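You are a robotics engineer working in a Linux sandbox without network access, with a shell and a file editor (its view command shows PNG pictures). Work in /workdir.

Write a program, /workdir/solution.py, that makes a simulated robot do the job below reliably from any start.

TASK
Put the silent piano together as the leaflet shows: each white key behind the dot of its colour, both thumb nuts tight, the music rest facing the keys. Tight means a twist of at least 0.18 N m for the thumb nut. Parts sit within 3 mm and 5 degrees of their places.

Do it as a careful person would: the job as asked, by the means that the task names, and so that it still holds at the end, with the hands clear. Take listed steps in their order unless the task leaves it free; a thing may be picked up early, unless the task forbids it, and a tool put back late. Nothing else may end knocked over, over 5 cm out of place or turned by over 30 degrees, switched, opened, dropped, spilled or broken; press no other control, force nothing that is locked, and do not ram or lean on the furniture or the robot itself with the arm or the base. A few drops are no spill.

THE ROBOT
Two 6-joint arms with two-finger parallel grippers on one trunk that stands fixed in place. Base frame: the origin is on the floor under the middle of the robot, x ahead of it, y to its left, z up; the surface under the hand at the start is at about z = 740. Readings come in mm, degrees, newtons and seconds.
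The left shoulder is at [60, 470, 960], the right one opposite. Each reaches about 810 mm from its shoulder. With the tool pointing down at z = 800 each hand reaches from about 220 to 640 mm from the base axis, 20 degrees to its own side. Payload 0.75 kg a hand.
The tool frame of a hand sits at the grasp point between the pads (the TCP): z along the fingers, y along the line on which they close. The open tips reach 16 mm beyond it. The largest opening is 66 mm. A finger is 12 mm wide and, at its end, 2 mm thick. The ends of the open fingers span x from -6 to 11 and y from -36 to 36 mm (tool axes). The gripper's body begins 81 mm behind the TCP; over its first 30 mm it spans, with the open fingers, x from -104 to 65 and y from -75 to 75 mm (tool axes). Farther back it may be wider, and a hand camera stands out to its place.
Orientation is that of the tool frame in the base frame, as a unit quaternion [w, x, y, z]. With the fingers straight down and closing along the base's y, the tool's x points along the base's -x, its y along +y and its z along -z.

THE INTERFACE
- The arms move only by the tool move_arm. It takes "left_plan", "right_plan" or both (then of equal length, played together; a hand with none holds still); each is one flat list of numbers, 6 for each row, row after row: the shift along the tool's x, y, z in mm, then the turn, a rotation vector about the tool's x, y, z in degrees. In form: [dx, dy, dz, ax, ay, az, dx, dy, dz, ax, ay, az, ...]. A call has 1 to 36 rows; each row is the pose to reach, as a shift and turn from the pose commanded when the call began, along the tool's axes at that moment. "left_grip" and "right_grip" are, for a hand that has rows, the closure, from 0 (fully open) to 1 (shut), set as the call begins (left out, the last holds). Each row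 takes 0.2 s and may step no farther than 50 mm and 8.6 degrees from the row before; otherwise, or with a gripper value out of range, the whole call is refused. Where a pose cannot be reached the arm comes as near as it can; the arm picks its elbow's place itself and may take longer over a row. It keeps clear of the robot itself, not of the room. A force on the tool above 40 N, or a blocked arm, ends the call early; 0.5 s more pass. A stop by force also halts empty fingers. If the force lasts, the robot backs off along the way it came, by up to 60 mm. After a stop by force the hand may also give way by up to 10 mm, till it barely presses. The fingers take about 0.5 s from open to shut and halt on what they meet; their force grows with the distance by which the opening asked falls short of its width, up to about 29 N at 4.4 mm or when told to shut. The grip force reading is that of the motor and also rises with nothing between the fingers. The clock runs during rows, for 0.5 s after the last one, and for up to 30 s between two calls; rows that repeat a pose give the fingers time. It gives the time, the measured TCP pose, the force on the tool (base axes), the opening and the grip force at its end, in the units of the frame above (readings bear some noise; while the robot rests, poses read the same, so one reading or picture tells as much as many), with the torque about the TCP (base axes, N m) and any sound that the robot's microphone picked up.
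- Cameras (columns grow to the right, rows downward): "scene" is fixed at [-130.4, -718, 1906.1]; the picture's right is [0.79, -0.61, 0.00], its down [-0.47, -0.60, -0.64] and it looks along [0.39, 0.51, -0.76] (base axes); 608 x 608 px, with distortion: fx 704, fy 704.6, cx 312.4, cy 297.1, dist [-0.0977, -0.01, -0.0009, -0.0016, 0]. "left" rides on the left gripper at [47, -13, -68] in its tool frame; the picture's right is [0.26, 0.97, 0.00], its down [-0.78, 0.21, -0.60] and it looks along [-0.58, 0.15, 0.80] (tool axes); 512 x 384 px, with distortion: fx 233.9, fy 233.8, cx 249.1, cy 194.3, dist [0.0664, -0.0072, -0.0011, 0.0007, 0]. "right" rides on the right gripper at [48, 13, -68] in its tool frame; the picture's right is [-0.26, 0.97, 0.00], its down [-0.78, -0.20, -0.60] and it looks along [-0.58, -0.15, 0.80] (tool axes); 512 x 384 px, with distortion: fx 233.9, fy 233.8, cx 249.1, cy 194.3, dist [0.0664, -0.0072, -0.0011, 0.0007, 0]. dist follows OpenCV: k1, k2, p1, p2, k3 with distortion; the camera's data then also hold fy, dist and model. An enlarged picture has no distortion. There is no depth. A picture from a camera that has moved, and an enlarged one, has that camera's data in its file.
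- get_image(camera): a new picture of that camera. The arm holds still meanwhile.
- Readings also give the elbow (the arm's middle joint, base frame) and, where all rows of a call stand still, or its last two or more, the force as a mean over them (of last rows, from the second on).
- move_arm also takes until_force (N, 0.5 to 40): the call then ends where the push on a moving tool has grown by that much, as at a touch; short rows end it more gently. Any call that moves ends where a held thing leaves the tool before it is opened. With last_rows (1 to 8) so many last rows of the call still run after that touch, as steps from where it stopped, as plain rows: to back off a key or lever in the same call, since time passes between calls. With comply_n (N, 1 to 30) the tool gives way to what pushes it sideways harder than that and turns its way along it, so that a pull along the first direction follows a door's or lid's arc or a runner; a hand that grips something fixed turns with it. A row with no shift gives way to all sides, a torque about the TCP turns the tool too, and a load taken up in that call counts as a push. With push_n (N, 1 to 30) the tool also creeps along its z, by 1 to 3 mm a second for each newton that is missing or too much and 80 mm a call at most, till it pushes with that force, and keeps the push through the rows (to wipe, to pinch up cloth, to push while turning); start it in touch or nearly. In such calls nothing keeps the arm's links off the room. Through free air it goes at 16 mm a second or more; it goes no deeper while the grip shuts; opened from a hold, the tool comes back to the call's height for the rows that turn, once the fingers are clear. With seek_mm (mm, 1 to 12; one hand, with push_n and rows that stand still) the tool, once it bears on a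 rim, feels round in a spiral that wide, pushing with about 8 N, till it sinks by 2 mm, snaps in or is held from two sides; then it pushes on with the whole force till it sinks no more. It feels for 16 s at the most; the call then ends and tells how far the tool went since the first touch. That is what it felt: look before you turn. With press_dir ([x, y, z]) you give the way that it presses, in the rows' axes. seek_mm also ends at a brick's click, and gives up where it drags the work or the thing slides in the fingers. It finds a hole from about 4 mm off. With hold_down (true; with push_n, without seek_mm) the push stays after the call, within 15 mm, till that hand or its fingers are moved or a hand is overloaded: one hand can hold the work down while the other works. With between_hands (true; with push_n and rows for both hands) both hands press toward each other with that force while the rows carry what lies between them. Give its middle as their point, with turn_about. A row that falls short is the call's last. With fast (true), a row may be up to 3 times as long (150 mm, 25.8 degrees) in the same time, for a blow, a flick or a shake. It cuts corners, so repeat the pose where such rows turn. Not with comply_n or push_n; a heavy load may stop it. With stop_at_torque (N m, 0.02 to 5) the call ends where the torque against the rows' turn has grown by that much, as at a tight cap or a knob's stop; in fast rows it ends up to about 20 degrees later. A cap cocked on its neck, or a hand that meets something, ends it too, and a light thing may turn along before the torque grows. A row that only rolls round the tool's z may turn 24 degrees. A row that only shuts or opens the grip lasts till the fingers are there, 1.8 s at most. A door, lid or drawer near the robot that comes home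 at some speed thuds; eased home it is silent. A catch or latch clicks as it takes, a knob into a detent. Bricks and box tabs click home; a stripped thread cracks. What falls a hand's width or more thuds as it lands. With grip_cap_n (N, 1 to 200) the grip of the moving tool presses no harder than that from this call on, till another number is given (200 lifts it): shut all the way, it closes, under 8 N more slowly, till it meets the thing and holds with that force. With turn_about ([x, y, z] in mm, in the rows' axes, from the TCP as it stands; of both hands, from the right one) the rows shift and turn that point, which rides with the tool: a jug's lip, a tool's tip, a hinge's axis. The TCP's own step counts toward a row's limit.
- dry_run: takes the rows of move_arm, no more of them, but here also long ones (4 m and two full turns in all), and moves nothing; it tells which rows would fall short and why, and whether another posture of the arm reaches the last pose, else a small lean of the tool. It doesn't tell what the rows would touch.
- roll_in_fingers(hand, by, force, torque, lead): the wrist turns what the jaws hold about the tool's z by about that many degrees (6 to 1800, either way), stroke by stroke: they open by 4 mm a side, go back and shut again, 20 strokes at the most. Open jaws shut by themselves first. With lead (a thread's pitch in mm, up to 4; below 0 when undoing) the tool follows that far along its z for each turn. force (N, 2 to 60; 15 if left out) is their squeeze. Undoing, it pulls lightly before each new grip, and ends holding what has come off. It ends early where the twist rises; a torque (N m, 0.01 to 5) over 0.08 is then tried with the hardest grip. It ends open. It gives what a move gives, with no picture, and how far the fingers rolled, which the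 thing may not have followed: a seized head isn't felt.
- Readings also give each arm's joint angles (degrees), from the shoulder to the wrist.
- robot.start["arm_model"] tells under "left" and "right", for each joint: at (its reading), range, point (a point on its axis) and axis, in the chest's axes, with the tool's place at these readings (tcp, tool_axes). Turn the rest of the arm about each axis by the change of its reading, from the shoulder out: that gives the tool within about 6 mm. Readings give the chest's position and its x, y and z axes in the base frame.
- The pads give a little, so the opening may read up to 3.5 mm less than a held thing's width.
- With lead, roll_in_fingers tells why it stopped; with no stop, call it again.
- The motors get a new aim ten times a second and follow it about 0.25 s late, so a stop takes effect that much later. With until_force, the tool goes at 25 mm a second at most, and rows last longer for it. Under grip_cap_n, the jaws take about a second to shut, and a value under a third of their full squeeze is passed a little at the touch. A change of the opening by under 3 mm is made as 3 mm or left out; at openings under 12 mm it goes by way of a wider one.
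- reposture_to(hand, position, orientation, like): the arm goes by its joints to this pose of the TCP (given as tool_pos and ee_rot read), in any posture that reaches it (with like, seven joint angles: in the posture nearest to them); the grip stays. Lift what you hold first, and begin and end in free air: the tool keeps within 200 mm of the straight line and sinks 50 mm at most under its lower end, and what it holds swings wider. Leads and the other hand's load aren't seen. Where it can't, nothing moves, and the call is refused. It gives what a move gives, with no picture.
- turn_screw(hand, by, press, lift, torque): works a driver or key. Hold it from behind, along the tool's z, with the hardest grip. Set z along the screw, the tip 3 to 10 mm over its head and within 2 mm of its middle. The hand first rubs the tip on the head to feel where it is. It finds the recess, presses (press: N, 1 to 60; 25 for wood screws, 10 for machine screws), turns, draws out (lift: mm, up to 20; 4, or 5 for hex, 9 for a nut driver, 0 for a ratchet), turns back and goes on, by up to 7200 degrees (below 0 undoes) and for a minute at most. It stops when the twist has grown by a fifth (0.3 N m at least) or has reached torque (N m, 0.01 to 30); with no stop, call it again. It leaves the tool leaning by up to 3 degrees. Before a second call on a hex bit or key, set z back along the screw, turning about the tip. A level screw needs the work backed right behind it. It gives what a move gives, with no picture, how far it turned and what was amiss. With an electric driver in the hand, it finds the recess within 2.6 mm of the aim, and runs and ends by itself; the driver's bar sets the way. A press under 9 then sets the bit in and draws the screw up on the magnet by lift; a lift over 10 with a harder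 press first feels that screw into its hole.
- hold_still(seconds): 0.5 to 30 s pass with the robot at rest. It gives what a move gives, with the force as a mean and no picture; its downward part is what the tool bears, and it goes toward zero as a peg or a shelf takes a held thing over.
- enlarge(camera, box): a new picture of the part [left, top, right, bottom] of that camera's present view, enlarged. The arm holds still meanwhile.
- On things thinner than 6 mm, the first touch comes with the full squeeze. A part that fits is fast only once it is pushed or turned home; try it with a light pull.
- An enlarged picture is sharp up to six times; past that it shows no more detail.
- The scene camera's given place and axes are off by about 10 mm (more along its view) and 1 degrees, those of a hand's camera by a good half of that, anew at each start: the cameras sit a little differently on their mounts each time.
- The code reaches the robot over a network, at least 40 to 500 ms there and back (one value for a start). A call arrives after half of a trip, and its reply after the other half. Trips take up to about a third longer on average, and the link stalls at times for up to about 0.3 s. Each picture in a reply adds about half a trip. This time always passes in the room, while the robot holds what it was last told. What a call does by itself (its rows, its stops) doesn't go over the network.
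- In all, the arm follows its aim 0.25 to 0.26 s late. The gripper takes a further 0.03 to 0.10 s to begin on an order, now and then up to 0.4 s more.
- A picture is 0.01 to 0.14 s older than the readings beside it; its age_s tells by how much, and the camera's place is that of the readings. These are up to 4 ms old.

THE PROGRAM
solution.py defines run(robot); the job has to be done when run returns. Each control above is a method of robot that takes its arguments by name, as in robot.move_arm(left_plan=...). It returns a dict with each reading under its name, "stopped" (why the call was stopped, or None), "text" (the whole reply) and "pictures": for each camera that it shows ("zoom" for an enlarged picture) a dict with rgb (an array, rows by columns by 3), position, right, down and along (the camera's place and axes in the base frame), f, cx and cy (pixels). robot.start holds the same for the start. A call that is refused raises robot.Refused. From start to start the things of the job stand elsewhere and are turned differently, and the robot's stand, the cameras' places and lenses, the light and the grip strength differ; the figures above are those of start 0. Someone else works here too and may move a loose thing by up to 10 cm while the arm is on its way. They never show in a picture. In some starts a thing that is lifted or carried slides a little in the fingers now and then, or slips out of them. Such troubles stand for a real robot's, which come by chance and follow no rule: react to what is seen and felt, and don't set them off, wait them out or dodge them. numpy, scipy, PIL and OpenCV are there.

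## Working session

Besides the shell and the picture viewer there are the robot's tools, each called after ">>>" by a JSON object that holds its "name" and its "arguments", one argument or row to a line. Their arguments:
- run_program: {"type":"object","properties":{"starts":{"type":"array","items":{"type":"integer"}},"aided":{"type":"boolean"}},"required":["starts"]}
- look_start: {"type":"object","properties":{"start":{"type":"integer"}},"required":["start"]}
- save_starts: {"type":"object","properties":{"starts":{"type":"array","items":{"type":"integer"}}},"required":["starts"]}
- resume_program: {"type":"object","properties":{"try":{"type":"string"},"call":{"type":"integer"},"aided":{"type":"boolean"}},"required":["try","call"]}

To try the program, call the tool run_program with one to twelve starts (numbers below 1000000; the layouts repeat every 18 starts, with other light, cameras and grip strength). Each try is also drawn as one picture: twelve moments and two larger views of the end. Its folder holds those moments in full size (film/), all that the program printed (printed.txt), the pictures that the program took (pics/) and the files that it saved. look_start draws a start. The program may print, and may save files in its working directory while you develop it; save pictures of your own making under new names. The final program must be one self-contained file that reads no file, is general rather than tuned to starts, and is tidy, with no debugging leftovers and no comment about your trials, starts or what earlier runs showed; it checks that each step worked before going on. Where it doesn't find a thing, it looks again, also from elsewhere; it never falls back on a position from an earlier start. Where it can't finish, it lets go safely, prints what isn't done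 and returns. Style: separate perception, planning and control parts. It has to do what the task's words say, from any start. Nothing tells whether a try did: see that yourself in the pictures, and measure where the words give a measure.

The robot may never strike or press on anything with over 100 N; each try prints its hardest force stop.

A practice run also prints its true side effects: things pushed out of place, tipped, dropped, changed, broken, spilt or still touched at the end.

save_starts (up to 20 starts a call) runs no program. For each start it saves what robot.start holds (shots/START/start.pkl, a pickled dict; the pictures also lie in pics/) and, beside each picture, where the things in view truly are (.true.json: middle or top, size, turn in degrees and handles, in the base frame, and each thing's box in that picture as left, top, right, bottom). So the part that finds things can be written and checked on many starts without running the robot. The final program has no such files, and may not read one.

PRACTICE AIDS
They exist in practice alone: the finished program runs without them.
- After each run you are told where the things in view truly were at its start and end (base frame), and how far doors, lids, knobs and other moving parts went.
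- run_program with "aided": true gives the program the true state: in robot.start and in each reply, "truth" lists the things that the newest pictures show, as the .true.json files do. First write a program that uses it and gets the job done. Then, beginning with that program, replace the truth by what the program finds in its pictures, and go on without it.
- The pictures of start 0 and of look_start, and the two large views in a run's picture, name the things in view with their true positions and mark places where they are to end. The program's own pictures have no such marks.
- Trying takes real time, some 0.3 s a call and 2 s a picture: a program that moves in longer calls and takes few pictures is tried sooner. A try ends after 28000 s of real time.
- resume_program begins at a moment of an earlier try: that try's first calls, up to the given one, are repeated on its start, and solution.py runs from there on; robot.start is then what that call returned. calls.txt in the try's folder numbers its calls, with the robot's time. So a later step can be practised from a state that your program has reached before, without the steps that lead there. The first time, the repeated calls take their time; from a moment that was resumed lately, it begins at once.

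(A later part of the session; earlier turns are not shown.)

```bash
cd /workdir && wc -l src/*.py && cat build.sh && cat src/a_geometry.py src/b_parts.py
```

```text
   207 src/a_geometry.py
   336 src/b_parts.py
   362 src/c_fit.py
   478 src/d_scene.py
   162 src/e_plan.py
   319 src/f_moves.py
   159 src/g_arm.py
   125 src/h_job.py
   466 src/i_job.py
  2614 total
#!/bin/sh
# ./build.sh [experiment]  -> solution.py
cd /workdir; cat src/*.py > solution.py
if [ -n "$1" ]; then cat dev/trace.py dev/$1.py >> solution.py; fi
python3 -m py_compile solution.py
from collections import Counter, namedtuple
from contextlib import suppress
from copy import copy
from functools import cached_property, lru_cache
from itertools import combinations, product

import cv2
import numpy as np
from scipy.spatial import ConvexHull, KDTree
from scipy.spatial.transform import Rotation

HANDS = ("left", "right")
UP = np.array([0.0, 0.0, 1.0])


class Trouble(Exception):
    """A step didn't go as planned; the job looks again and retries."""


class Stopped(Trouble):
    """A move ended early: at a touch, at a torque, or because the load left the hand."""


# ======================================================================
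# Geometry.  Lengths are in mm; poses are 4 x 4 matrices.
# ======================================================================

def pose(position=(0, 0, 0), rotation=None):
    """One pose, or a stack of them for a stack of positions."""
    T = np.tile(np.eye(4), np.shape(position)[:-1] + (1, 1))
    T[..., :3, 3] = position
    if rotation is not None:
        T[..., :3, :3] = rotation
    return T


def turn(axis, degrees):
    """The pose that turns about the x, y or z axis."""
    c, s = np.cos(np.radians(degrees)), np.sin(np.radians(degrees))
    i, j = {"x": (1, 2), "y": (2, 0), "z": (0, 1)}[axis]
    T = np.eye(4)
    T[i, i], T[i, j], T[j, i], T[j, j] = c, -s, s, c
    return T


def shift(x=0.0, y=0.0, z=0.0):
    return pose((x, y, z))


def raised(T, height):
    return shift(z=height) @ T


def inverse(T):
    return pose(-T[:3, :3].T @ T[:3, 3], T[:3, :3].T)


def apply(T, points):
    return np.asarray(points, float) @ T[:3, :3].T + T[:3, 3]


def from_vector(v):
    """The pose of a shift (mm) and a rotation vector (degrees)."""
    return pose(v[..., :3], Rotation.from_rotvec(np.radians(v[..., 3:])).as_matrix())


def to_vector(T):
    return np.r_[T[:3, 3], np.degrees(Rotation.from_matrix(T[:3, :3]).as_rotvec())]


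def between(A, B, fraction):
    """The pose that far along the straight way from A to B."""
    return A @ from_vector(to_vector(inverse(A) @ B) * fraction)


def gap(A, B):
    """Distance (mm) and angle (degrees) between two poses."""
    v = to_vector(inverse(A) @ B)
    return np.linalg.norm(v[:3]), np.linalg.norm(v[3:])


def stations(A, B, spacing):
    """Poses along the straight way from A to B, at most `spacing` mm apart; the last is B."""
    return [between(A, B, fraction) for fraction in np.linspace(0, 1, int(gap(A, B)[0] / spacing) + 2)[1:]]


def yaw_of(T):
    return np.degrees(np.arctan2(T[1, 0], T[0, 0]))


def lean_of(T):
    return np.degrees(np.arccos(np.clip(T[2, 2], -1, 1)))


def wrap(degrees):
    return (degrees + 180.0) % 360.0 - 180.0


def unit(v):
    return v / np.maximum(np.linalg.norm(v, axis=-1, keepdims=True), 1e-9)


def orthonormal(R):
    u, _, vt = np.linalg.svd(R)
    return u @ vt


def adjoint(T):
    """Takes a small shift and turn given in T's axes to the axes that T is given in."""
    A = np.zeros((6, 6))
    A[:3, :3] = A[3:, 3:] = T[:3, :3]
    A[:3, 3:] = np.cross(T[:3, 3], T[:3, :3], axisb=0, axisc=0) * np.radians(1)
    return A


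def spread_of(*deviations):
    """The covariance of a pose with these deviations in x, y, z (mm) and about them (degrees)."""
    return np.diag(np.square(np.ravel(deviations)).astype(float))


def grid(*axes):
    return np.stack(np.meshgrid(*axes, indexing="ij"), axis=-1).reshape(-1, len(axes))


def pointing(position, yaw=0.0, tilt=0.0, roll=0.0):
    """A tool pose with the fingers down, the camera toward `yaw` and the tips tilted that way."""
    return pose(position) @ turn("z", yaw) @ turn("x", roll) @ turn("y", -tilt) @ turn("x", 180)


class Chain:
    """Kinematics of one arm with its elbow up.

    `errors` holds what the readings don't tell: six joint offsets, the camera's
    misplacement on its mount and the shoulder's misplacement on the trunk.
    """

    LOW = np.array([-120.0, -100.0, 14.0, -150.0, 14.0, -172.0])
    HIGH = np.array([120.0, 68.0, 160.0, 150.0, 122.0, 172.0])
    AXES = (2, 1, 1, 2, 1, 2)
    CRANK, UPPER, FORE, HAND = 59.55, 300.0, 300.0, 199.7

    def __init__(self, shoulder, mount=None):
        self.shoulder = np.asarray(shoulder, float)
        self.mount = mount
        self.errors = np.zeros(18)

    def base(self):
        return pose(self.shoulder) @ from_vector(self.errors[12:])

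    def frames(self, q):
        """The frames of the six joints and of the tool."""
        links = (shift(), shift(), shift(self.CRANK, 0, self.UPPER), shift(0, 0, self.FORE), shift(), shift())
        frames, T = [], self.base()
        for link, axis, angle in zip(links, self.AXES, q + self.errors[:6]):
            T = T @ link @ turn("xyz"[axis], angle)
            frames.append(T)
        return frames + [T @ shift(0, 0, self.HAND)]

    def tool(self, q):
        return self.frames(q)[-1]

    def camera_in_tool(self):
        return self.mount @ from_vector(self.errors[6:12])

    def camera(self, q):
        return self.tool(q) @ self.camera_in_tool()

    def jacobian(self, q, at):
        """How a frame `at` that rides on the hand moves, in its own axes, with each joint."""
        return np.stack([adjoint(inverse(at) @ frame)[:, 3 + axis]
                         for frame, axis in zip(self.frames(q), self.AXES)], axis=1)

    def sensitivity(self, q):
        """How the camera moves, in its own axes, with each of the errors."""
        camera = self.camera(q)
        return np.hstack([self.jacobian(q, camera), np.eye(6), adjoint(inverse(camera) @ self.base())])

    def joints(self, T):
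        """Joint angles for one tool pose or a stack of them; NaN where the arm is too short."""
        T = inverse(self.base()) @ T
        x, y, z = np.moveaxis(T[..., :3, 3] - self.HAND * T[..., :3, 2], -1, 0)
        upper, crank = np.hypot(self.CRANK, self.UPPER), np.arctan2(self.CRANK, self.UPPER)
        span = np.sqrt(x * x + y * y + z * z)
        with np.errstate(invalid="ignore"):
            bend = np.arccos((span ** 2 - upper ** 2 - self.FORE ** 2) / (2 * upper * self.FORE))
            lift = np.arctan2(np.hypot(x, y), z) \
                - np.arccos((span ** 2 + upper ** 2 - self.FORE ** 2) / (2 * upper * span))
        waist, pitch = np.arctan2(y, x), lift + bend
        c, s, cp, sp = np.cos(waist), np.sin(waist), np.cos(pitch), np.sin(pitch)
        forearm = np.stack([np.stack([c * cp, s * cp, -sp], -1), np.stack([-s, c, 0 * c], -1),
                            np.stack([c * sp, s * sp, cp], -1)], -2)
        R = forearm @ T[..., :3, :3]
        angles = [waist, lift - crank, bend + crank, np.arctan2(R[..., 1, 2], R[..., 0, 2]),
                  np.arccos(np.clip(R[..., 2, 2], -1, 1)), np.arctan2(R[..., 2, 1], -R[..., 2, 0])]
        return np.degrees(np.stack(angles, -1)) - self.errors[:6]

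    def slack(self, q):
        """Degrees to the nearest joint limit; negative beyond it."""
        return np.nan_to_num(np.minimum(q - self.LOW, self.HIGH - q).min(-1), nan=-99.0)

    def gravity(self, q):
        """The torque (N m) that the arm's weight puts on each joint."""
        frames = self.frames(q)
        masses = ((1, (30, 0, 200), 0.8), (2, (0, 0, 130), 0.55), (4, (0, 0, 30), 0.3), (5, (-10, 0, 100), 0.6))
        return np.array([sum(np.cross(apply(frames[link], middle) - frame[:3, 3], -9.8e-3 * mass * UP) @ frame[:3, axis]
                             for link, middle, mass in masses if link >= joint)
                         for joint, (frame, axis) in enumerate(zip(frames, self.AXES))])


# ======================================================================
# The parts: their shapes, colours and places on the bed
# ======================================================================

TABLE, IVORY, WOOD, EBONY, WALNUT, FELT, BRASS, STEEL, LEAD, HOLE, BORE, UNKNOWN, DOT = range(13)
DOT_NAMES = ("red", "orange", "yellow", "green", "teal", "blue", "purple", "pink")
COLOURS = np.array([
    (100, 122, 141), (214, 215, 213), (186, 163, 115), (56, 56, 54), (108, 85, 67), (152, 73, 75),
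    (175, 145, 60), (185, 186, 186), (132, 133, 132), (30, 22, 15), (105, 82, 48), (100, 100, 100),
    (170, 82, 80), (212, 148, 90), (218, 203, 100), (90, 145, 92), (76, 148, 150), (72, 104, 164),
    (122, 94, 156), (212, 158, 176)], np.float32)

TABLE_Z = 740.0
PIN_X = np.r_[-30.8 - 13.99 * np.arange(4, -1, -1), -23.5 + 94 / 7 * (np.arange(7) + 0.5), 82.25]
WHITE_PINS, BLACK_PINS = (0, 2, 4, 5, 7, 9, 11, 12), (1, 3, 6, 8, 10)
PIN_Y, PIN_PITCH, PIN_TOP, KEY_SEAT, KEY_HEIGHT = 20.0, 74.0, 41.5, 23.5, 15.0
STUD_X, STUD_Y, STUD_TOP, RAIL_SEAT, RAIL_HEIGHT = 109.0, 43.0, 65.0, 43.0, 14.0
PEG_X, PEG_TOP = 55.0, 23.6
NUT_SIZE, NUT_HEIGHT = 25.5, 14.0
DOT_Y = -114.0
STEPS = ("white", "black", "rail", "nut", "rest")


def level(T):
    """The nearest pose that stands flat on the table."""
    return shift(*T[:2, 3], TABLE_Z) @ turn("z", yaw_of(T))


def stands_flat(T):
    return lean_of(T) < 4 and abs(T[2, 3] - TABLE_Z) < 5


class Solid:
    """A box or an upright cylinder of one material. `play` is how far (mm) it may lie from where it is thought to."""

    def __init__(self, frame, half, material, round=False, edges=True, bevel=0.0, play=0.0):
        self.frame, self.from_part = frame, inverse(frame)
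        self.half, self.material = np.asarray(half, float), material
        self.round, self.edges, self.bevel, self.play = round, edges, bevel, play

    def moved(self, T, play):
        return Solid(T @ self.frame, self.half, self.material, self.round, self.edges, self.bevel, play)

    def corners(self):
        return apply(self.frame, grid((-1, 1), (-1, 1), (-1, 1)) * self.half)

    def outline(self):
        """Points on the edges, in units of the half sizes, and the edges' directions there."""
        if not self.edges:
            return np.zeros((0, 3)), np.zeros((0, 3))
        if self.round:
            a = np.linspace(0, 2 * np.pi, max(20, int(self.half[0] * 4)), endpoint=False)
            return np.c_[np.cos(a), np.sin(a), np.ones_like(a)], np.c_[-np.sin(a), np.cos(a), 0 * a]
        points, tangents = [], []
        for axis in range(3):
            steps = np.linspace(-1, 1, int(self.half[axis] / 0.7) + 1)[1:-1]
            points.append(np.roll(grid((-1, 1), (-1, 1), steps), axis + 1, axis=1))
            tangents.append(np.tile(np.eye(3)[axis], (len(points[-1]), 1)))
        return np.concatenate(points), np.concatenate(tangents)


def box(x, y, z, material, edges=True, bevel=0.0):
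    low, high = np.array([x, y, z], float).T
    return Solid(pose((low + high) / 2), np.abs(high - low) / 2, material, False, edges, bevel)


def post(x, y, z, diameter, material, edges=True):
    return Solid(shift(x, y, sum(z) / 2), (diameter / 2, diameter / 2, (z[1] - z[0]) / 2), material, True, edges)


def disc(x, y, z, diameter, material):
    return post(x, y, (z - 0.5, z + 0.05), diameter, material)


class Shape:
    """A rigid body made of solids, with the points of its edges."""

    def __init__(self, solids):
        self.solids = solids
        points, tangents, outward, traits = [], [], [], []
        for solid in solids:
            at, along = solid.outline()
            points.append(apply(solid.frame, at * solid.half))
            tangents.append(along @ solid.frame[:3, :3].T)
            outward.append((at * (1 - np.abs(along))) @ solid.frame[:3, :3].T)
            size = 2 * solid.half[0] if solid.round else 99.0
            traits.append(np.tile((size, solid.bevel, solid.play), (len(at), 1)))
        self.points, self.tangents, self.outward = map(np.concatenate, (points, tangents, outward))
        self.sizes, self.bevels, plays = np.concatenate(traits).T
        self.plays = np.maximum(plays, self.bevels * np.where(self.points[:, 2] < 0.1, 0.8, 0.35))
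        corners = np.concatenate([solid.corners() for solid in solids])
        self.low, self.high = corners.min(0), corners.max(0)
        self.middle, self.extent = (self.high + self.low) / 2, (self.high - self.low) / 2

    def contains(self, points, margin):
        return np.any([(np.abs(apply(solid.from_part, points)) < solid.half + margin).all(-1) for solid in self.solids], axis=0)

    def moved(self, T):
        return Shape([solid.moved(T, solid.play) for solid in self.solids])

    def padded(self, x, y):
        """The bounding box, with so much room added at its sides."""
        return Shape([box(*np.c_[self.low - (x, y, 0), self.high + (x, y, 0)], UNKNOWN, False)])

    def lies(self):
        """The poses in which the shape can rest on a flat top, upright first, in axes that
        have their origin under its centre and their x along it."""
        centre = np.average([solid.frame[:3, 3] for solid in self.solids], 0, [solid.half.prod() for solid in self.solids])
        faces = ConvexHull(np.concatenate([solid.corners() for solid in self.solids])).equations
        depths, along, lies = -faces @ np.r_[centre, 1], np.eye(3)[self.extent[:2].argmax()], {}
        for roll in range(0, 360, 45):
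            up = Rotation.from_rotvec(np.radians(roll) * along).apply(UP)
            for _ in range(6):
                face = np.argmin(faces[:, :3] @ up / depths)
                up = -faces[face, :3]
            across = unit(np.cross(up, along))
            rotation = np.array([np.cross(across, up), across, up])
            lies.setdefault(tuple(np.round(3 * up)), pose(depths[face] * UP - rotation @ centre, rotation))
        return list(lies.values())


def bed_shape():
    """The key bed: x runs to the player's right, y from the dots to the back."""
    inner = (-95.5, 95.5)
    solids = [box((-122, 122), (-140, 140), (0, 10.5), WALNUT, bevel=1.5),
              box(inner, (-140, -117), (0, 22), WALNUT, bevel=1.5),
              box(inner, (-102, -84), (10.5, 14.3), FELT)]
    for y in ((15, 25), (88, 126)):
        solids += [box(inner, y, (10.5, KEY_SEAT - 1.5), WALNUT, False), box(inner, y, (KEY_SEAT - 1.5, KEY_SEAT), FELT)]
    for side in (-1, 1):
        cheek = (side * 95.5, side * 122)
        solids += [box(cheek, (-140, 27), (0, 31.4), WALNUT, bevel=1.5),
                   box(cheek, (27, 140), (0, RAIL_SEAT), WALNUT, bevel=1.5),
                   post(side * STUD_X, STUD_Y, (RAIL_SEAT, STUD_TOP), 6, UNKNOWN, False)]
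    solids += [disc((i - 3.5) * 23.5, -128.3, 22, 17, DOT + i) for i in range(8)]
    solids += [post(x, y, (KEY_SEAT, PIN_TOP), 4, UNKNOWN, False) for x in PIN_X for y in (PIN_Y, PIN_Y + PIN_PITCH)]
    return Shape(solids)


def head_offset(note):
    return (note - 3.5) * 23.5 - PIN_X[WHITE_PINS[note]]


def stem_width(note):
    return 13.4 if note < 3 else 12.7 if note < 7 else 22.5


def key_tail(width):
    """The wooden half of a key, whose origin is under its front hole."""
    return [box((-width / 2, width / 2), (-8, 111), (0, KEY_HEIGHT), WOOD, bevel=0.4),
            disc(0, 0, KEY_HEIGHT, 4.6, BORE), disc(0, PIN_PITCH, KEY_HEIGHT, 4.6, BORE),
            disc(0, 91, KEY_HEIGHT, 9.1, LEAD), disc(0, 103, KEY_HEIGHT, 9.1, LEAD)]


def white_key_shape(note):
    width, head = stem_width(note), head_offset(note)
    return Shape(key_tail(width) + [
        box((-width / 2, width / 2), (-87, -8), (0, KEY_HEIGHT), IVORY, bevel=0.4),
        box((head - 11.25, head + 11.25), (-134, -87), (0, KEY_HEIGHT), IVORY, bevel=0.4),
        disc(head, DOT_Y, KEY_HEIGHT, 16.9, DOT + note)])


def black_key_shape():
    return Shape(key_tail(12.4) + [box((-6.2, 6.2), (-85, -8), (0, KEY_HEIGHT), EBONY),
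                                   box((-5.1, 5.1), (-80, -8), (KEY_HEIGHT, 26), EBONY)])


def rail_shape():
    solids = [box((-122, 122), (-14, 14), (0, RAIL_HEIGHT), WALNUT, bevel=1.0)]
    for side in (-1, 1):
        solids += [disc(side * STUD_X, 0, RAIL_HEIGHT, 7.7, HOLE),
                   post(side * PEG_X, 0, (RAIL_HEIGHT, PEG_TOP), 6, HOLE, False), disc(side * PEG_X, 0, PEG_TOP, 3.5, BRASS)]
    return Shape(solids)


def nut_shape():
    return Shape([post(0, 0, (0, NUT_HEIGHT), NUT_SIZE, BRASS), disc(0, 0, NUT_HEIGHT, 6.2, HOLE)])


def rest_shape():
    """The music rest, whose origin is midway between its holes; its ledge faces -y."""
    return Shape([box((-72, 72), (-12, 16), (0, 10), WOOD, bevel=0.8),
                  box((-70, 70), (10.5, 15.5), (10, 85.5), WOOD, bevel=0.8)]
                 + [disc(side * PEG_X, 0, 10, 7, BORE) for side in (-1, 1)])


class Seat:
    """A place on the bed for a part whose `holes` go `depth` mm down over pins; `turns` fit equally well."""

    def __init__(self, kind, position, holes, depth, turns=(0,), note=None, play=0.5):
        self.kind, self.note, self.pose, self.depth, self.play = kind, note, pose(position), depth, play
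        self.holes, self.turns = np.array(holes, float), np.stack([turn("z", yaw) for yaw in turns])

    def poses(self, bed):
        return bed @ self.pose @ self.turns

    def nearest(self, bed, T):
        return max(self.poses(bed), key=lambda goal: goal[:3, 0] @ T[:3, 0])

    def offsets(self, bed, T):
        """How far each hole of a part at T lies from its place."""
        return apply(inverse(self.nearest(bed, T)) @ T, self.holes) - self.holes


def seats_on_bed():
    key_holes, key_depth = [(0, 0, 0), (0, PIN_PITCH, 0)], PIN_TOP - KEY_SEAT
    rail_top = RAIL_SEAT + RAIL_HEIGHT
    return [*(Seat("white", (PIN_X[pin], PIN_Y, KEY_SEAT), key_holes, key_depth, note=note)
              for note, pin in enumerate(WHITE_PINS)),
            *(Seat("black", (PIN_X[pin], PIN_Y, KEY_SEAT), key_holes, key_depth) for pin in BLACK_PINS),
            Seat("rail", (0, STUD_Y, RAIL_SEAT), [(-STUD_X, 0, 0), (STUD_X, 0, 0)], STUD_TOP - RAIL_SEAT, (0, 180), play=2.0),
            *(Seat("nut", (x, STUD_Y, rail_top), [(0, 0, 0)], STUD_TOP - rail_top, range(0, 360, 15))
              for x in (-STUD_X, STUD_X)),
            Seat("rest", (0, STUD_Y, rail_top), [(-PEG_X, 0, 0), (PEG_X, 0, 0)], PEG_TOP - RAIL_HEIGHT, play=1.5)]


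def finger_corners(opening):
    """For each finger, in the tool's axes, the corners of a hull around it."""
    levels = (((-1.5, 8.5), (0, 2), 16), ((-20, 20), (3.5, 18), -25), ((-27, 24), (5, 23), -42),
              ((-27, 22), (5, 30), -45), ((-27, 22), (5, 36), -53), ((-27, 22), (5, 36), -60))
    section = [(x, y, z) for xs, ys, z in levels for x in xs for y in ys]
    return [(np.array(section, float) + (0, opening / 2, 0)) * (1, side, 1) for side in (-1, 1)]


def carriage_corners(opening):
    """The corners of the slides that carry the fingers."""
    return [grid((-45, -5), side * (opening / 2 + np.array([12, 70])), (-58, -44)) for side in (-1, 1)]


@lru_cache
def hand_points(opening):
    """Points on the hand in the tool's axes: those on the fingers' ends, and all the others."""
    ends, others = [], []
    for corners in finger_corners(opening):
        levels = corners.reshape(-1, 4, 3)
        for fraction in np.r_[0:0.6:0.075, 0.75, 1.0]:
            a, b, c, d = levels[0] + fraction * (levels[1] - levels[0])
            ring = np.concatenate([np.linspace(a, c, 5), np.linspace(b, d, 5)])
            (ends if fraction < 0.6 else others).append(ring)
        others.append(levels[2])
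    others += [grid((-25, 0, 22), np.linspace(-78, 78, 12), [-66]),
               grid((45, 65), (-26, 0, 26), [-62]),
               grid((-45, -60, -75, -90, -105), np.linspace(-33, 33, 5), [-88]),
               grid([-120], (-33, 0, 33), [-112])]
    return np.concatenate(ends), np.concatenate(others)


PAD = shift(3.6, 0, 15.5)


@lru_cache
def hand_bulk():
    """Points all through the room that a hand takes up with its wrist."""
    return np.concatenate([*hand_points(40), *carriage_corners(40),
                           grid(np.linspace(-104, 65, 9), np.linspace(-75, 75, 8), np.linspace(-85, -205, 7))])


def hands_apart(first, second):
    """Whether two hands at these tool poses keep clear of each other."""
    distances, _ = KDTree(hand_bulk()).query(apply(inverse(first) @ second, hand_bulk()), distance_upper_bound=26)
    return np.isinf(distances).all()


class Grasp:
    """A way to hold a part: `hold` is the tool's pose in the part's axes. Only an `exact` one serves to seat it.

    The tips' place and the angles are given in `frame`, whose z points out of the face that the hand comes from.
    """

    def __init__(self, tips, yaw, tilt, width, cost, pad=PAD, exact=True, frame=None):
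        hold = pointing(tips, yaw, tilt) @ inverse(pad)
        hold[2, 3] += tips[2] - apply(hold @ PAD, [(-4.7, 0, 0), (4.7, 0, 0)])[:, 2].min()
        self.rescue, frame = frame is not None, shift() if frame is None else frame
        self.hold, self.outward, self.quarter_turns = frame @ hold, frame[:3, 2], round(lean_of(frame) / 90)
        self.tilt, self.width, self.cost, self.exact = tilt, width, cost, exact
        self.opening, self.release = max(width + 13, 24.0), max(width + 7, 16.0)

    def tool(self, T, back=0.0):
        """The tool's pose for a part at T, drawn back from it by so much."""
        return T @ pose(back * self.outward) @ self.hold


def rescue_grasps(middle, width, height, sides=(0, 90, 180, 270)):
    """Holds from all sides on a fallen part, at a cross-section whose `middle` has x along the part."""
    grasps, outboard = [], middle[:3, 0] @ middle[:3, 3]
    for side, yaw, tilt in product(sides, (0, 180), (-25, 0, 18, 33)):
        across, deep = (height, width) if side % 180 else (width, height)
        cost = abs(tilt - 10) / 50 + max(outboard * (-1 if yaw else 1) - 30, 0) / 40
        grasps += [Grasp((0, 0, deep / 2 - bite), yaw, tilt, across, cost + 2 * (bite < 6), exact=False, frame=middle @ turn("x", side))
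                   for bite in (min(deep - 4, 12), 5.5)]
    return grasps


def key_rescues(sections):
    return [grasp for y, width, height in sections
            for grasp in rescue_grasps(shift(0, y, height / 2) @ turn("z", 90), width, height)]


def key_grasps(width, height, stations):
    return [Grasp((0, y, height), yaw, tilt, width, abs(y - 38) / 80 + abs(tilt - 20) / 50 + 0.4 * (yaw < 0))
            for y in stations for yaw in (90, -90) for tilt in (-25, -12, 0, 12, 22, 30, 38)]


def white_key_grasps(note):
    head = [Grasp((head_offset(note), -100, 8.5), yaw, tilt, 22.5, 2.5) for yaw in (90, -90) for tilt in (-25, 0, 22, 35)]
    return key_grasps(stem_width(note), 8.5, (-68, -52, -36, -20, 22, 38, 54, 92)) + head \
        + key_rescues([(y, stem_width(note), KEY_HEIGHT) for y in (-65, -35, 20, 50, 90)])


@lru_cache
def black_key_grasps():
    return key_grasps(12.4, 9.5, (-72, -56, -40, -24, 22, 38, 54, 92)) \
        + key_rescues([(y, 12.4, 26.0 if y < 0 else KEY_HEIGHT) for y in (-62, -28, 22, 55, 92)])


def rail_grasps():
    by_peg = [Grasp((x, 0, RAIL_HEIGHT + 1.5), yaw, tilt, 6.0, 4.0, exact=False)
              for x in (-PEG_X, PEG_X) for yaw in (90, -90) for tilt in (-12, 0, 12)]
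    fallen = [grasp for x in (-88, -25, 25, 88) for grasp in rescue_grasps(shift(x, 0, RAIL_HEIGHT / 2), 28.0, RAIL_HEIGHT)]
    return by_peg + fallen + [Grasp((x, 0, 3.0), yaw, tilt, 28.0, (x / 50) ** 2 + abs(tilt - 15) / 50)
                     for x in range(-80, 81, 20) for yaw in (0, 180) for tilt in (-25, -12, 0, 12, 22, 30, 38)]


def rest_grasps():
    by_ledge = [grasp for x in (-62, -30, 30, 62) for grasp in rescue_grasps(shift(x, 2, 5), 28.0, 10.0, [90])]
    return by_ledge + [Grasp((x, 13, 66), yaw, tilt, 5.0, abs(x) / 100 + abs(tilt - 15) / 50)
            for x in (-55, -28, 0, 28, 55) for yaw in (0, 180) for tilt in (-30, -15, 0, 15, 30, 42, 52)]


@lru_cache
def nut_grasps():
    """An upright hand has the nut on its roll axis; a leaning one has it across the middle of the pads."""
    return [Grasp((0, 0, 3.5), yaw, -tilt, NUT_SIZE, tilt / 6 + bool(tilt), PAD @ shift(z=-2) if tilt else shift(z=15.5))
            for yaw in range(0, 360, 30) for tilt in (0, 8, 14, 20, 26, 32, 37)]
```

```bash
cd /workdir && cat src/g_arm.py src/h_job.py
```

```text
# ======================================================================
# Control: the arms
# ======================================================================

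class Arm:
    """One arm, steered joint by joint so that its sag and friction are made up for."""

    WIDEST = 66.0
    WHOLE_PICTURE = [0.0, 0.0, 512.0, 384.0]
    LEAST_STEP = np.array([0.05, 0.06, 0.08, 0.15, 0.15, 0.15])
    RUN_UP = np.array([0.6, 0.0, 0.0, 0.8, 0.0, 1.0])

    def __init__(self, robot, hand):
        self.robot, self.hand = robot, hand
        start = robot.start
        shoulder = np.array(start["chest position"]) + start["arm_model"][hand]["point"][1]
        self.side = np.sign(shoulder[1])
        self.signs = np.array([-self.side, 1, 1, -self.side, 1, -self.side])
        self.nominal = Chain(shoulder)
        self.read(start)
        lens = start["pictures"][hand]
        camera = pose(lens["position"], orthonormal(np.array([lens["right"], lens["down"], lens["along"]]).T))
        self.chain = Chain(shoulder, inverse(self.nominal.tool(self.q)) @ camera)
        self.aim, self.wanted, self.since, self.direction = None, self.q, self.q, np.zeros(6)
        self.learned, self.table_colours = np.zeros((2, 6)), []

    def read(self, reply):
        """Take the joint angles from a reply, sharpened by the finer reading of the tool's pose."""
        w, x, y, z = reply[f"{self.hand}_ee_rot"]
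        tool = pose(reply[f"{self.hand}_tool_pos"], Rotation.from_quat([x, y, z, w]).as_matrix())
        q = self.signs * np.delete(reply[f"{self.hand}_joint angles"], 2)
        weights = 1 / np.array([0.12, 0.12, 0.12, 0.06, 0.06, 0.06])
        slopes = np.vstack([self.nominal.jacobian(q, tool) * weights[:, None], np.eye(6) / 0.035])
        misses = np.r_[to_vector(inverse(self.nominal.tool(q)) @ tool) * weights, np.zeros(6)]
        self.q = q + np.linalg.lstsq(slopes, misses, rcond=None)[0]
        self.opening = float(reply[f"{self.hand}_grip_width"])
        self.moment = np.array(reply[f"{self.hand}_moment"], float)

    def tool(self):
        return self.chain.tool(self.q)

    def picture(self):
        """An undistorted picture, taken anew if the arm had not yet come to rest."""
        data = self.robot.enlarge(camera=self.hand, box=self.WHOLE_PICTURE)["pictures"]["zoom"]
        if np.linalg.norm(apply(self.nominal.tool(self.q), self.chain.mount[:3, 3]) - data["position"]) > 3:
            self.read(self.robot.hold_still(seconds=0.5))
            data = self.robot.enlarge(camera=self.hand, box=self.WHOLE_PICTURE)["pictures"]["zoom"]
        colour = table_colour(data["rgb"])
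        if colour is not None and len(self.table_colours) < 8:
            self.table_colours.append(colour)
        gain = COLOURS[TABLE] / np.median(self.table_colours or [COLOURS[TABLE]], axis=0)
        picture = Picture(data, self.hand, self.q, self.opening, gain)
        picture.place(self.chain, 4)
        return picture

    def anchor(self):
        """Command the pose that the arm stands in, so that later rows count from a known pose."""
        aim = self.nominal.tool(self.q - self.lag(self.q, np.zeros(6)))
        x, y, z, w = Rotation.from_matrix(aim[:3, :3]).as_quat()
        self.read(self.robot.reposture_to(hand=self.hand, position=aim[:3, 3].tolist(), orientation=[w, x, y, z],
                                          like=np.insert(self.signs * self.q, 2, 0).tolist()))
        self.aim, self.wanted, self.since, self.direction = aim, self.q, self.q, np.zeros(6)

    def lag(self, q, direction):
        """How far each joint stands beyond its command after moving that way (0: at rest)."""
        torque = self.nominal.gravity(q)
        sag = 0.2 * np.array([0, 1, 0, 0, 0, 0]) + torque * (0, 0.125, 0.17, 1.3, 1.3, 0)
        friction = np.array([0.12, 0.15, 0.35, 0.15, 0.22, 0.25]) + np.abs(torque) * (0, 0.085, 0, 0, 0, 0)
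        return sag - direction * friction + ((1 + direction) * self.learned[0] + (1 - direction) * self.learned[1]) / 2

    def play(self, aims, **options):
        """Send commanded poses as rows, in as many calls as they need."""
        rows, most_turn = [], 25.0 if options.get("fast") else 8.3
        for aim in aims:
            last = rows[-1] if rows else self.aim
            distance, angle = gap(last, aim)
            count = int(max(distance / 48, angle / most_turn)) + 1
            rows += [between(last, aim, k / count) for k in range(1, count + 1)]
        while rows:
            count = 1
            while count < min(len(rows), 36) and gap(self.aim, rows[count])[1] < 178 - most_turn:
                count += 1
            plan = [float(value) for row in rows[:count] for value in to_vector(inverse(self.aim) @ row)]
            reply = self.robot.move_arm(**{f"{self.hand}_plan": plan}, **options)
            self.read(reply)
            self.aim, rows = rows[count - 1], rows[count:]
            if reply["stopped"]:
                self.aim = None
                raise Stopped(f"the {self.hand} arm was {reply['stopped']}")

    def in_reach(self, postures):
        if np.isnan(postures).any():
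            raise Trouble(f"the {self.hand} arm can't reach that far")
        return postures

    def aims(self, postures):
        """What to command so that the joints pass through these postures."""
        aims = []
        for q in postures:
            moved = np.abs(q - self.since) > self.LEAST_STEP
            self.direction = np.where(moved, np.sign(q - self.since), self.direction)
            self.since, self.wanted = np.where(moved, q, self.since), q
            aims.append(self.nominal.tool(q - self.lag(q, self.direction)))
        return aims

    def paced(self, way, pace):
        """Postures along a way at up to `pace` mm a row, closer together toward its end."""
        tools = [self.nominal.tool(q) for q in self.in_reach(way)]
        lengths = [max(distance, 4.5 * angle * pace / 30, 1e-6) for distance, angle in map(gap, tools, tools[1:])]
        marks = np.r_[0, np.cumsum(lengths)]
        stations, stride = [marks[-1]], min(pace, 2.0)
        while stations[0] > 1.3 * stride:
            stations.insert(0, stations[0] - stride)
            stride = min(pace, 2.2 * stride)
        return np.stack([np.interp(stations, marks, angles) for angles in way.T], axis=1)

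    def follow(self, way, pace=30.0, **options):
        if self.aim is None:
            self.anchor()
        self.play(self.aims(self.paced(np.vstack([self.wanted, way]), pace)), **options)

    def goal(self):
        """The pose that the tool was last sent to."""
        return self.chain.tool(self.q if self.aim is None else self.wanted)

    def slide(self, T, pace=12.0, **options):
        """Move the tool straight to a pose."""
        self.follow(straight(self.chain, self.goal(), T), pace, **options)

    def rise(self, height, pace=12.0, **options):
        self.slide(raised(self.goal(), height), pace, **options)

    def sweep(self, tools, **options):
        """Move the tool through poses, one a row."""
        if self.aim is None:
            self.anchor()
        self.play(self.aims(self.in_reach(self.chain.joints(np.stack(tools)))), **options)

    def ease(self, T, height=12.0, up=UP):
        """Come down to a pose with every joint sliding one way, which makes its friction repeatable."""
        if self.aim is None:
            self.anchor()
        top, goal, below = (self.chain.joints(pose(z * up) @ T) for z in (height, 0, -height))
        onward = np.where(below >= goal, 1, -1)
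        start = top - onward * np.maximum(self.RUN_UP - onward * (goal - top), 0) * (self.RUN_UP > 0)
        postures = np.vstack([self.paced(np.stack([self.wanted, start]), 12.0), self.paced(np.stack([start, goal]), 3.5)])
        self.play(self.aims(postures))
        miss = np.clip(self.q - goal, -0.6, 0.6)
        self.learned = np.clip(self.learned + 0.3 * miss * np.array([self.direction > 0, self.direction < 0]), -0.9, 0.9)

    def closure(self, opening):
        return {f"{self.hand}_grip": float(np.clip(1 - opening / self.WIDEST, 0, 1))}

    def grip(self, opening, **options):
        if self.aim is None:
            self.anchor()
        self.play([self.aim], **self.closure(opening), **options)


# ======================================================================
# Control: moving about and looking over the table
# ======================================================================

class Rig:
    """Both arms and the scene they work in."""

    CELLS = grid(np.arange(220.0, 821, 30), np.arange(-720.0, 721, 30), [TABLE_Z])

    def __init__(self, robot):
        self.arms = {hand: Arm(robot, hand) for hand in HANDS}
        self.scene = Scene({hand: arm.chain for hand, arm in self.arms.items()})
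        self.views = {hand: Views(arm.chain, arm.side) for hand, arm in self.arms.items()}
        self.lenses, self.survey_pictures = {}, []
        self.sought = self.unseen = self.used = None

    def travel(self, arm, goal, opening=None):
        """Go to a posture by a free way, with the other arm out of the way."""
        for other in self.arms.values():
            if other is not arm:
                self.park(other)
        self.go(arm, goal, opening)

    def go(self, arm, goal, opening=None):
        load = self.scene.held()
        load = load if load and load.holder == arm.hand else None
        way = route(arm.chain, Relief(self.scene), arm.q, goal, max(arm.opening, opening or 0), load)
        if way is None:
            raise Trouble(f"no free way for the {arm.hand} arm")
        arm.follow(way, 22.0 if load else 36.0, **(arm.closure(opening) if opening else {}))
        if load:
            load.pose = arm.tool() @ load.in_hand

    def park(self, arm):
        place = np.array([300.0, arm.side * 470.0, 960.0])
        if np.linalg.norm(arm.tool()[:3, 3] - place) > 60:
            goal = arm.chain.joints(pointing(place, 180))
            self.go(arm, np.r_[goal[:5], np.clip(arm.q[5], -150, 150)])

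    def look_from(self, arm, posture):
        self.travel(arm, posture, Arm.WIDEST)
        picture = self.lenses[arm.hand] = arm.picture()
        if self.scene.table is None:
            self.scene.study(picture)
            self.survey_pictures.append(picture.table_only())
        else:
            self.scene.review(picture)
        return picture

    def best_view(self, points, interest, used):
        """The free arm and the unused posture that would show the most of interest."""
        held = self.scene.held()
        worth = {hand: views.worth(self.lenses[hand], points, interest, self.arms[hand].q) * ~used[hand]
                 for hand, views in self.views.items() if not (held and held.holder == hand)}
        hand = max(worth, key=lambda hand: worth[hand].max())
        best = worth[hand].argmax()
        used[hand] |= self.views[hand].travel(self.views[hand].postures[best]) < 25
        return self.arms[hand], self.views[hand].postures[best]

    def no_views(self):
        return {hand: np.zeros(len(views.postures), bool) for hand, views in self.views.items()}

    def views_of(self, shape, T, count):
        """Pictures of a shape at T from one place after another."""
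        points, used = apply(T, underside(shape)), self.no_views()
        for _ in range(count):
            arm, posture = self.best_view(points, np.ones(len(points)), used)
            self.travel(arm, posture, Arm.WIDEST)
            yield arm.picture()

    def survey(self):
        """Calibrate both arms on the bed, then look around until every part is found."""
        scene = self.scene
        for arm in self.arms.values():
            arm.grip(Arm.WIDEST)
            self.lenses[arm.hand] = arm.picture()
        interest = np.exp(-((self.CELLS[:, 0] - 450) / 220) ** 2 - (self.CELLS[:, 1] / 200) ** 2)
        for arm in self.arms.values():
            views = self.views[arm.hand]
            used = np.zeros(len(views.postures), bool)
            for _ in range(12):
                sightings = sum(hand == arm.hand and landmark == scene.bed.landmark
                                for hand, _, landmark, *_ in scene.calibration.sightings)
                if scene.bed.pose is None:
                    sight = views.sight(self.lenses[arm.hand], self.CELLS, 520)
                    best = (sight @ interest).argmax()
                    interest[sight[best]] *= 0.5
                elif sightings < 2 or scene.calibration.doubt(arm.hand) > 0.6:
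                    best = self.telling_view(arm, used, sightings)
                else:
                    break
                used[best] = True
                self.look_from(arm, views.postures[best])
        if scene.bed.pose is None:
            raise Trouble("the key bed is not to be seen")
        self.search(least=4)
        scene.table = TableMap(self.survey_pictures, scene)

    def telling_view(self, arm, used, sightings):
        """The view of the bed that would tell the most about an arm's errors."""
        scene, views, bed = self.scene, self.views[arm.hand], self.scene.bed
        shown = views.sight(self.lenses[arm.hand], apply(bed.pose, bed.template.points), 460).mean(1) * ~used
        choices = np.nonzero(shown >= min(0.55, 0.9 * shown.max()) if sightings else shown == shown.max())[0]
        noise = 2 * scene.calibration.MODEL_ERROR
        gains = [np.linalg.slogdet(noise + scene.calibration.spread(arm.hand, q, bed.pose, bed.landmark))[1]
                 for q in views.postures[choices]]
        return choices[np.argmax(gains + 2 * shown[choices] - views.travel(arm.q)[choices] / 300)]

    def search(self, least=0, most=16):
        """Look at the table from new places, the likeliest first, until no part is missing."""
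        scene = self.scene
        if set(scene.missing()) != self.sought:
            self.unseen, self.used = np.ones(len(self.CELLS)), self.no_views()
        for count in range(most):
            if count >= least and not scene.missing():
                break
            points = scene.next_hint()
            if points is None:
                points, interest = self.CELLS, self.unseen * scene.likelihood(self.CELLS)
            else:
                interest = np.ones(len(points))
            self.unseen *= scene.still_open(self.look_from(*self.best_view(points, interest, self.used)), self.CELLS)
        self.sought = set(scene.missing())
```

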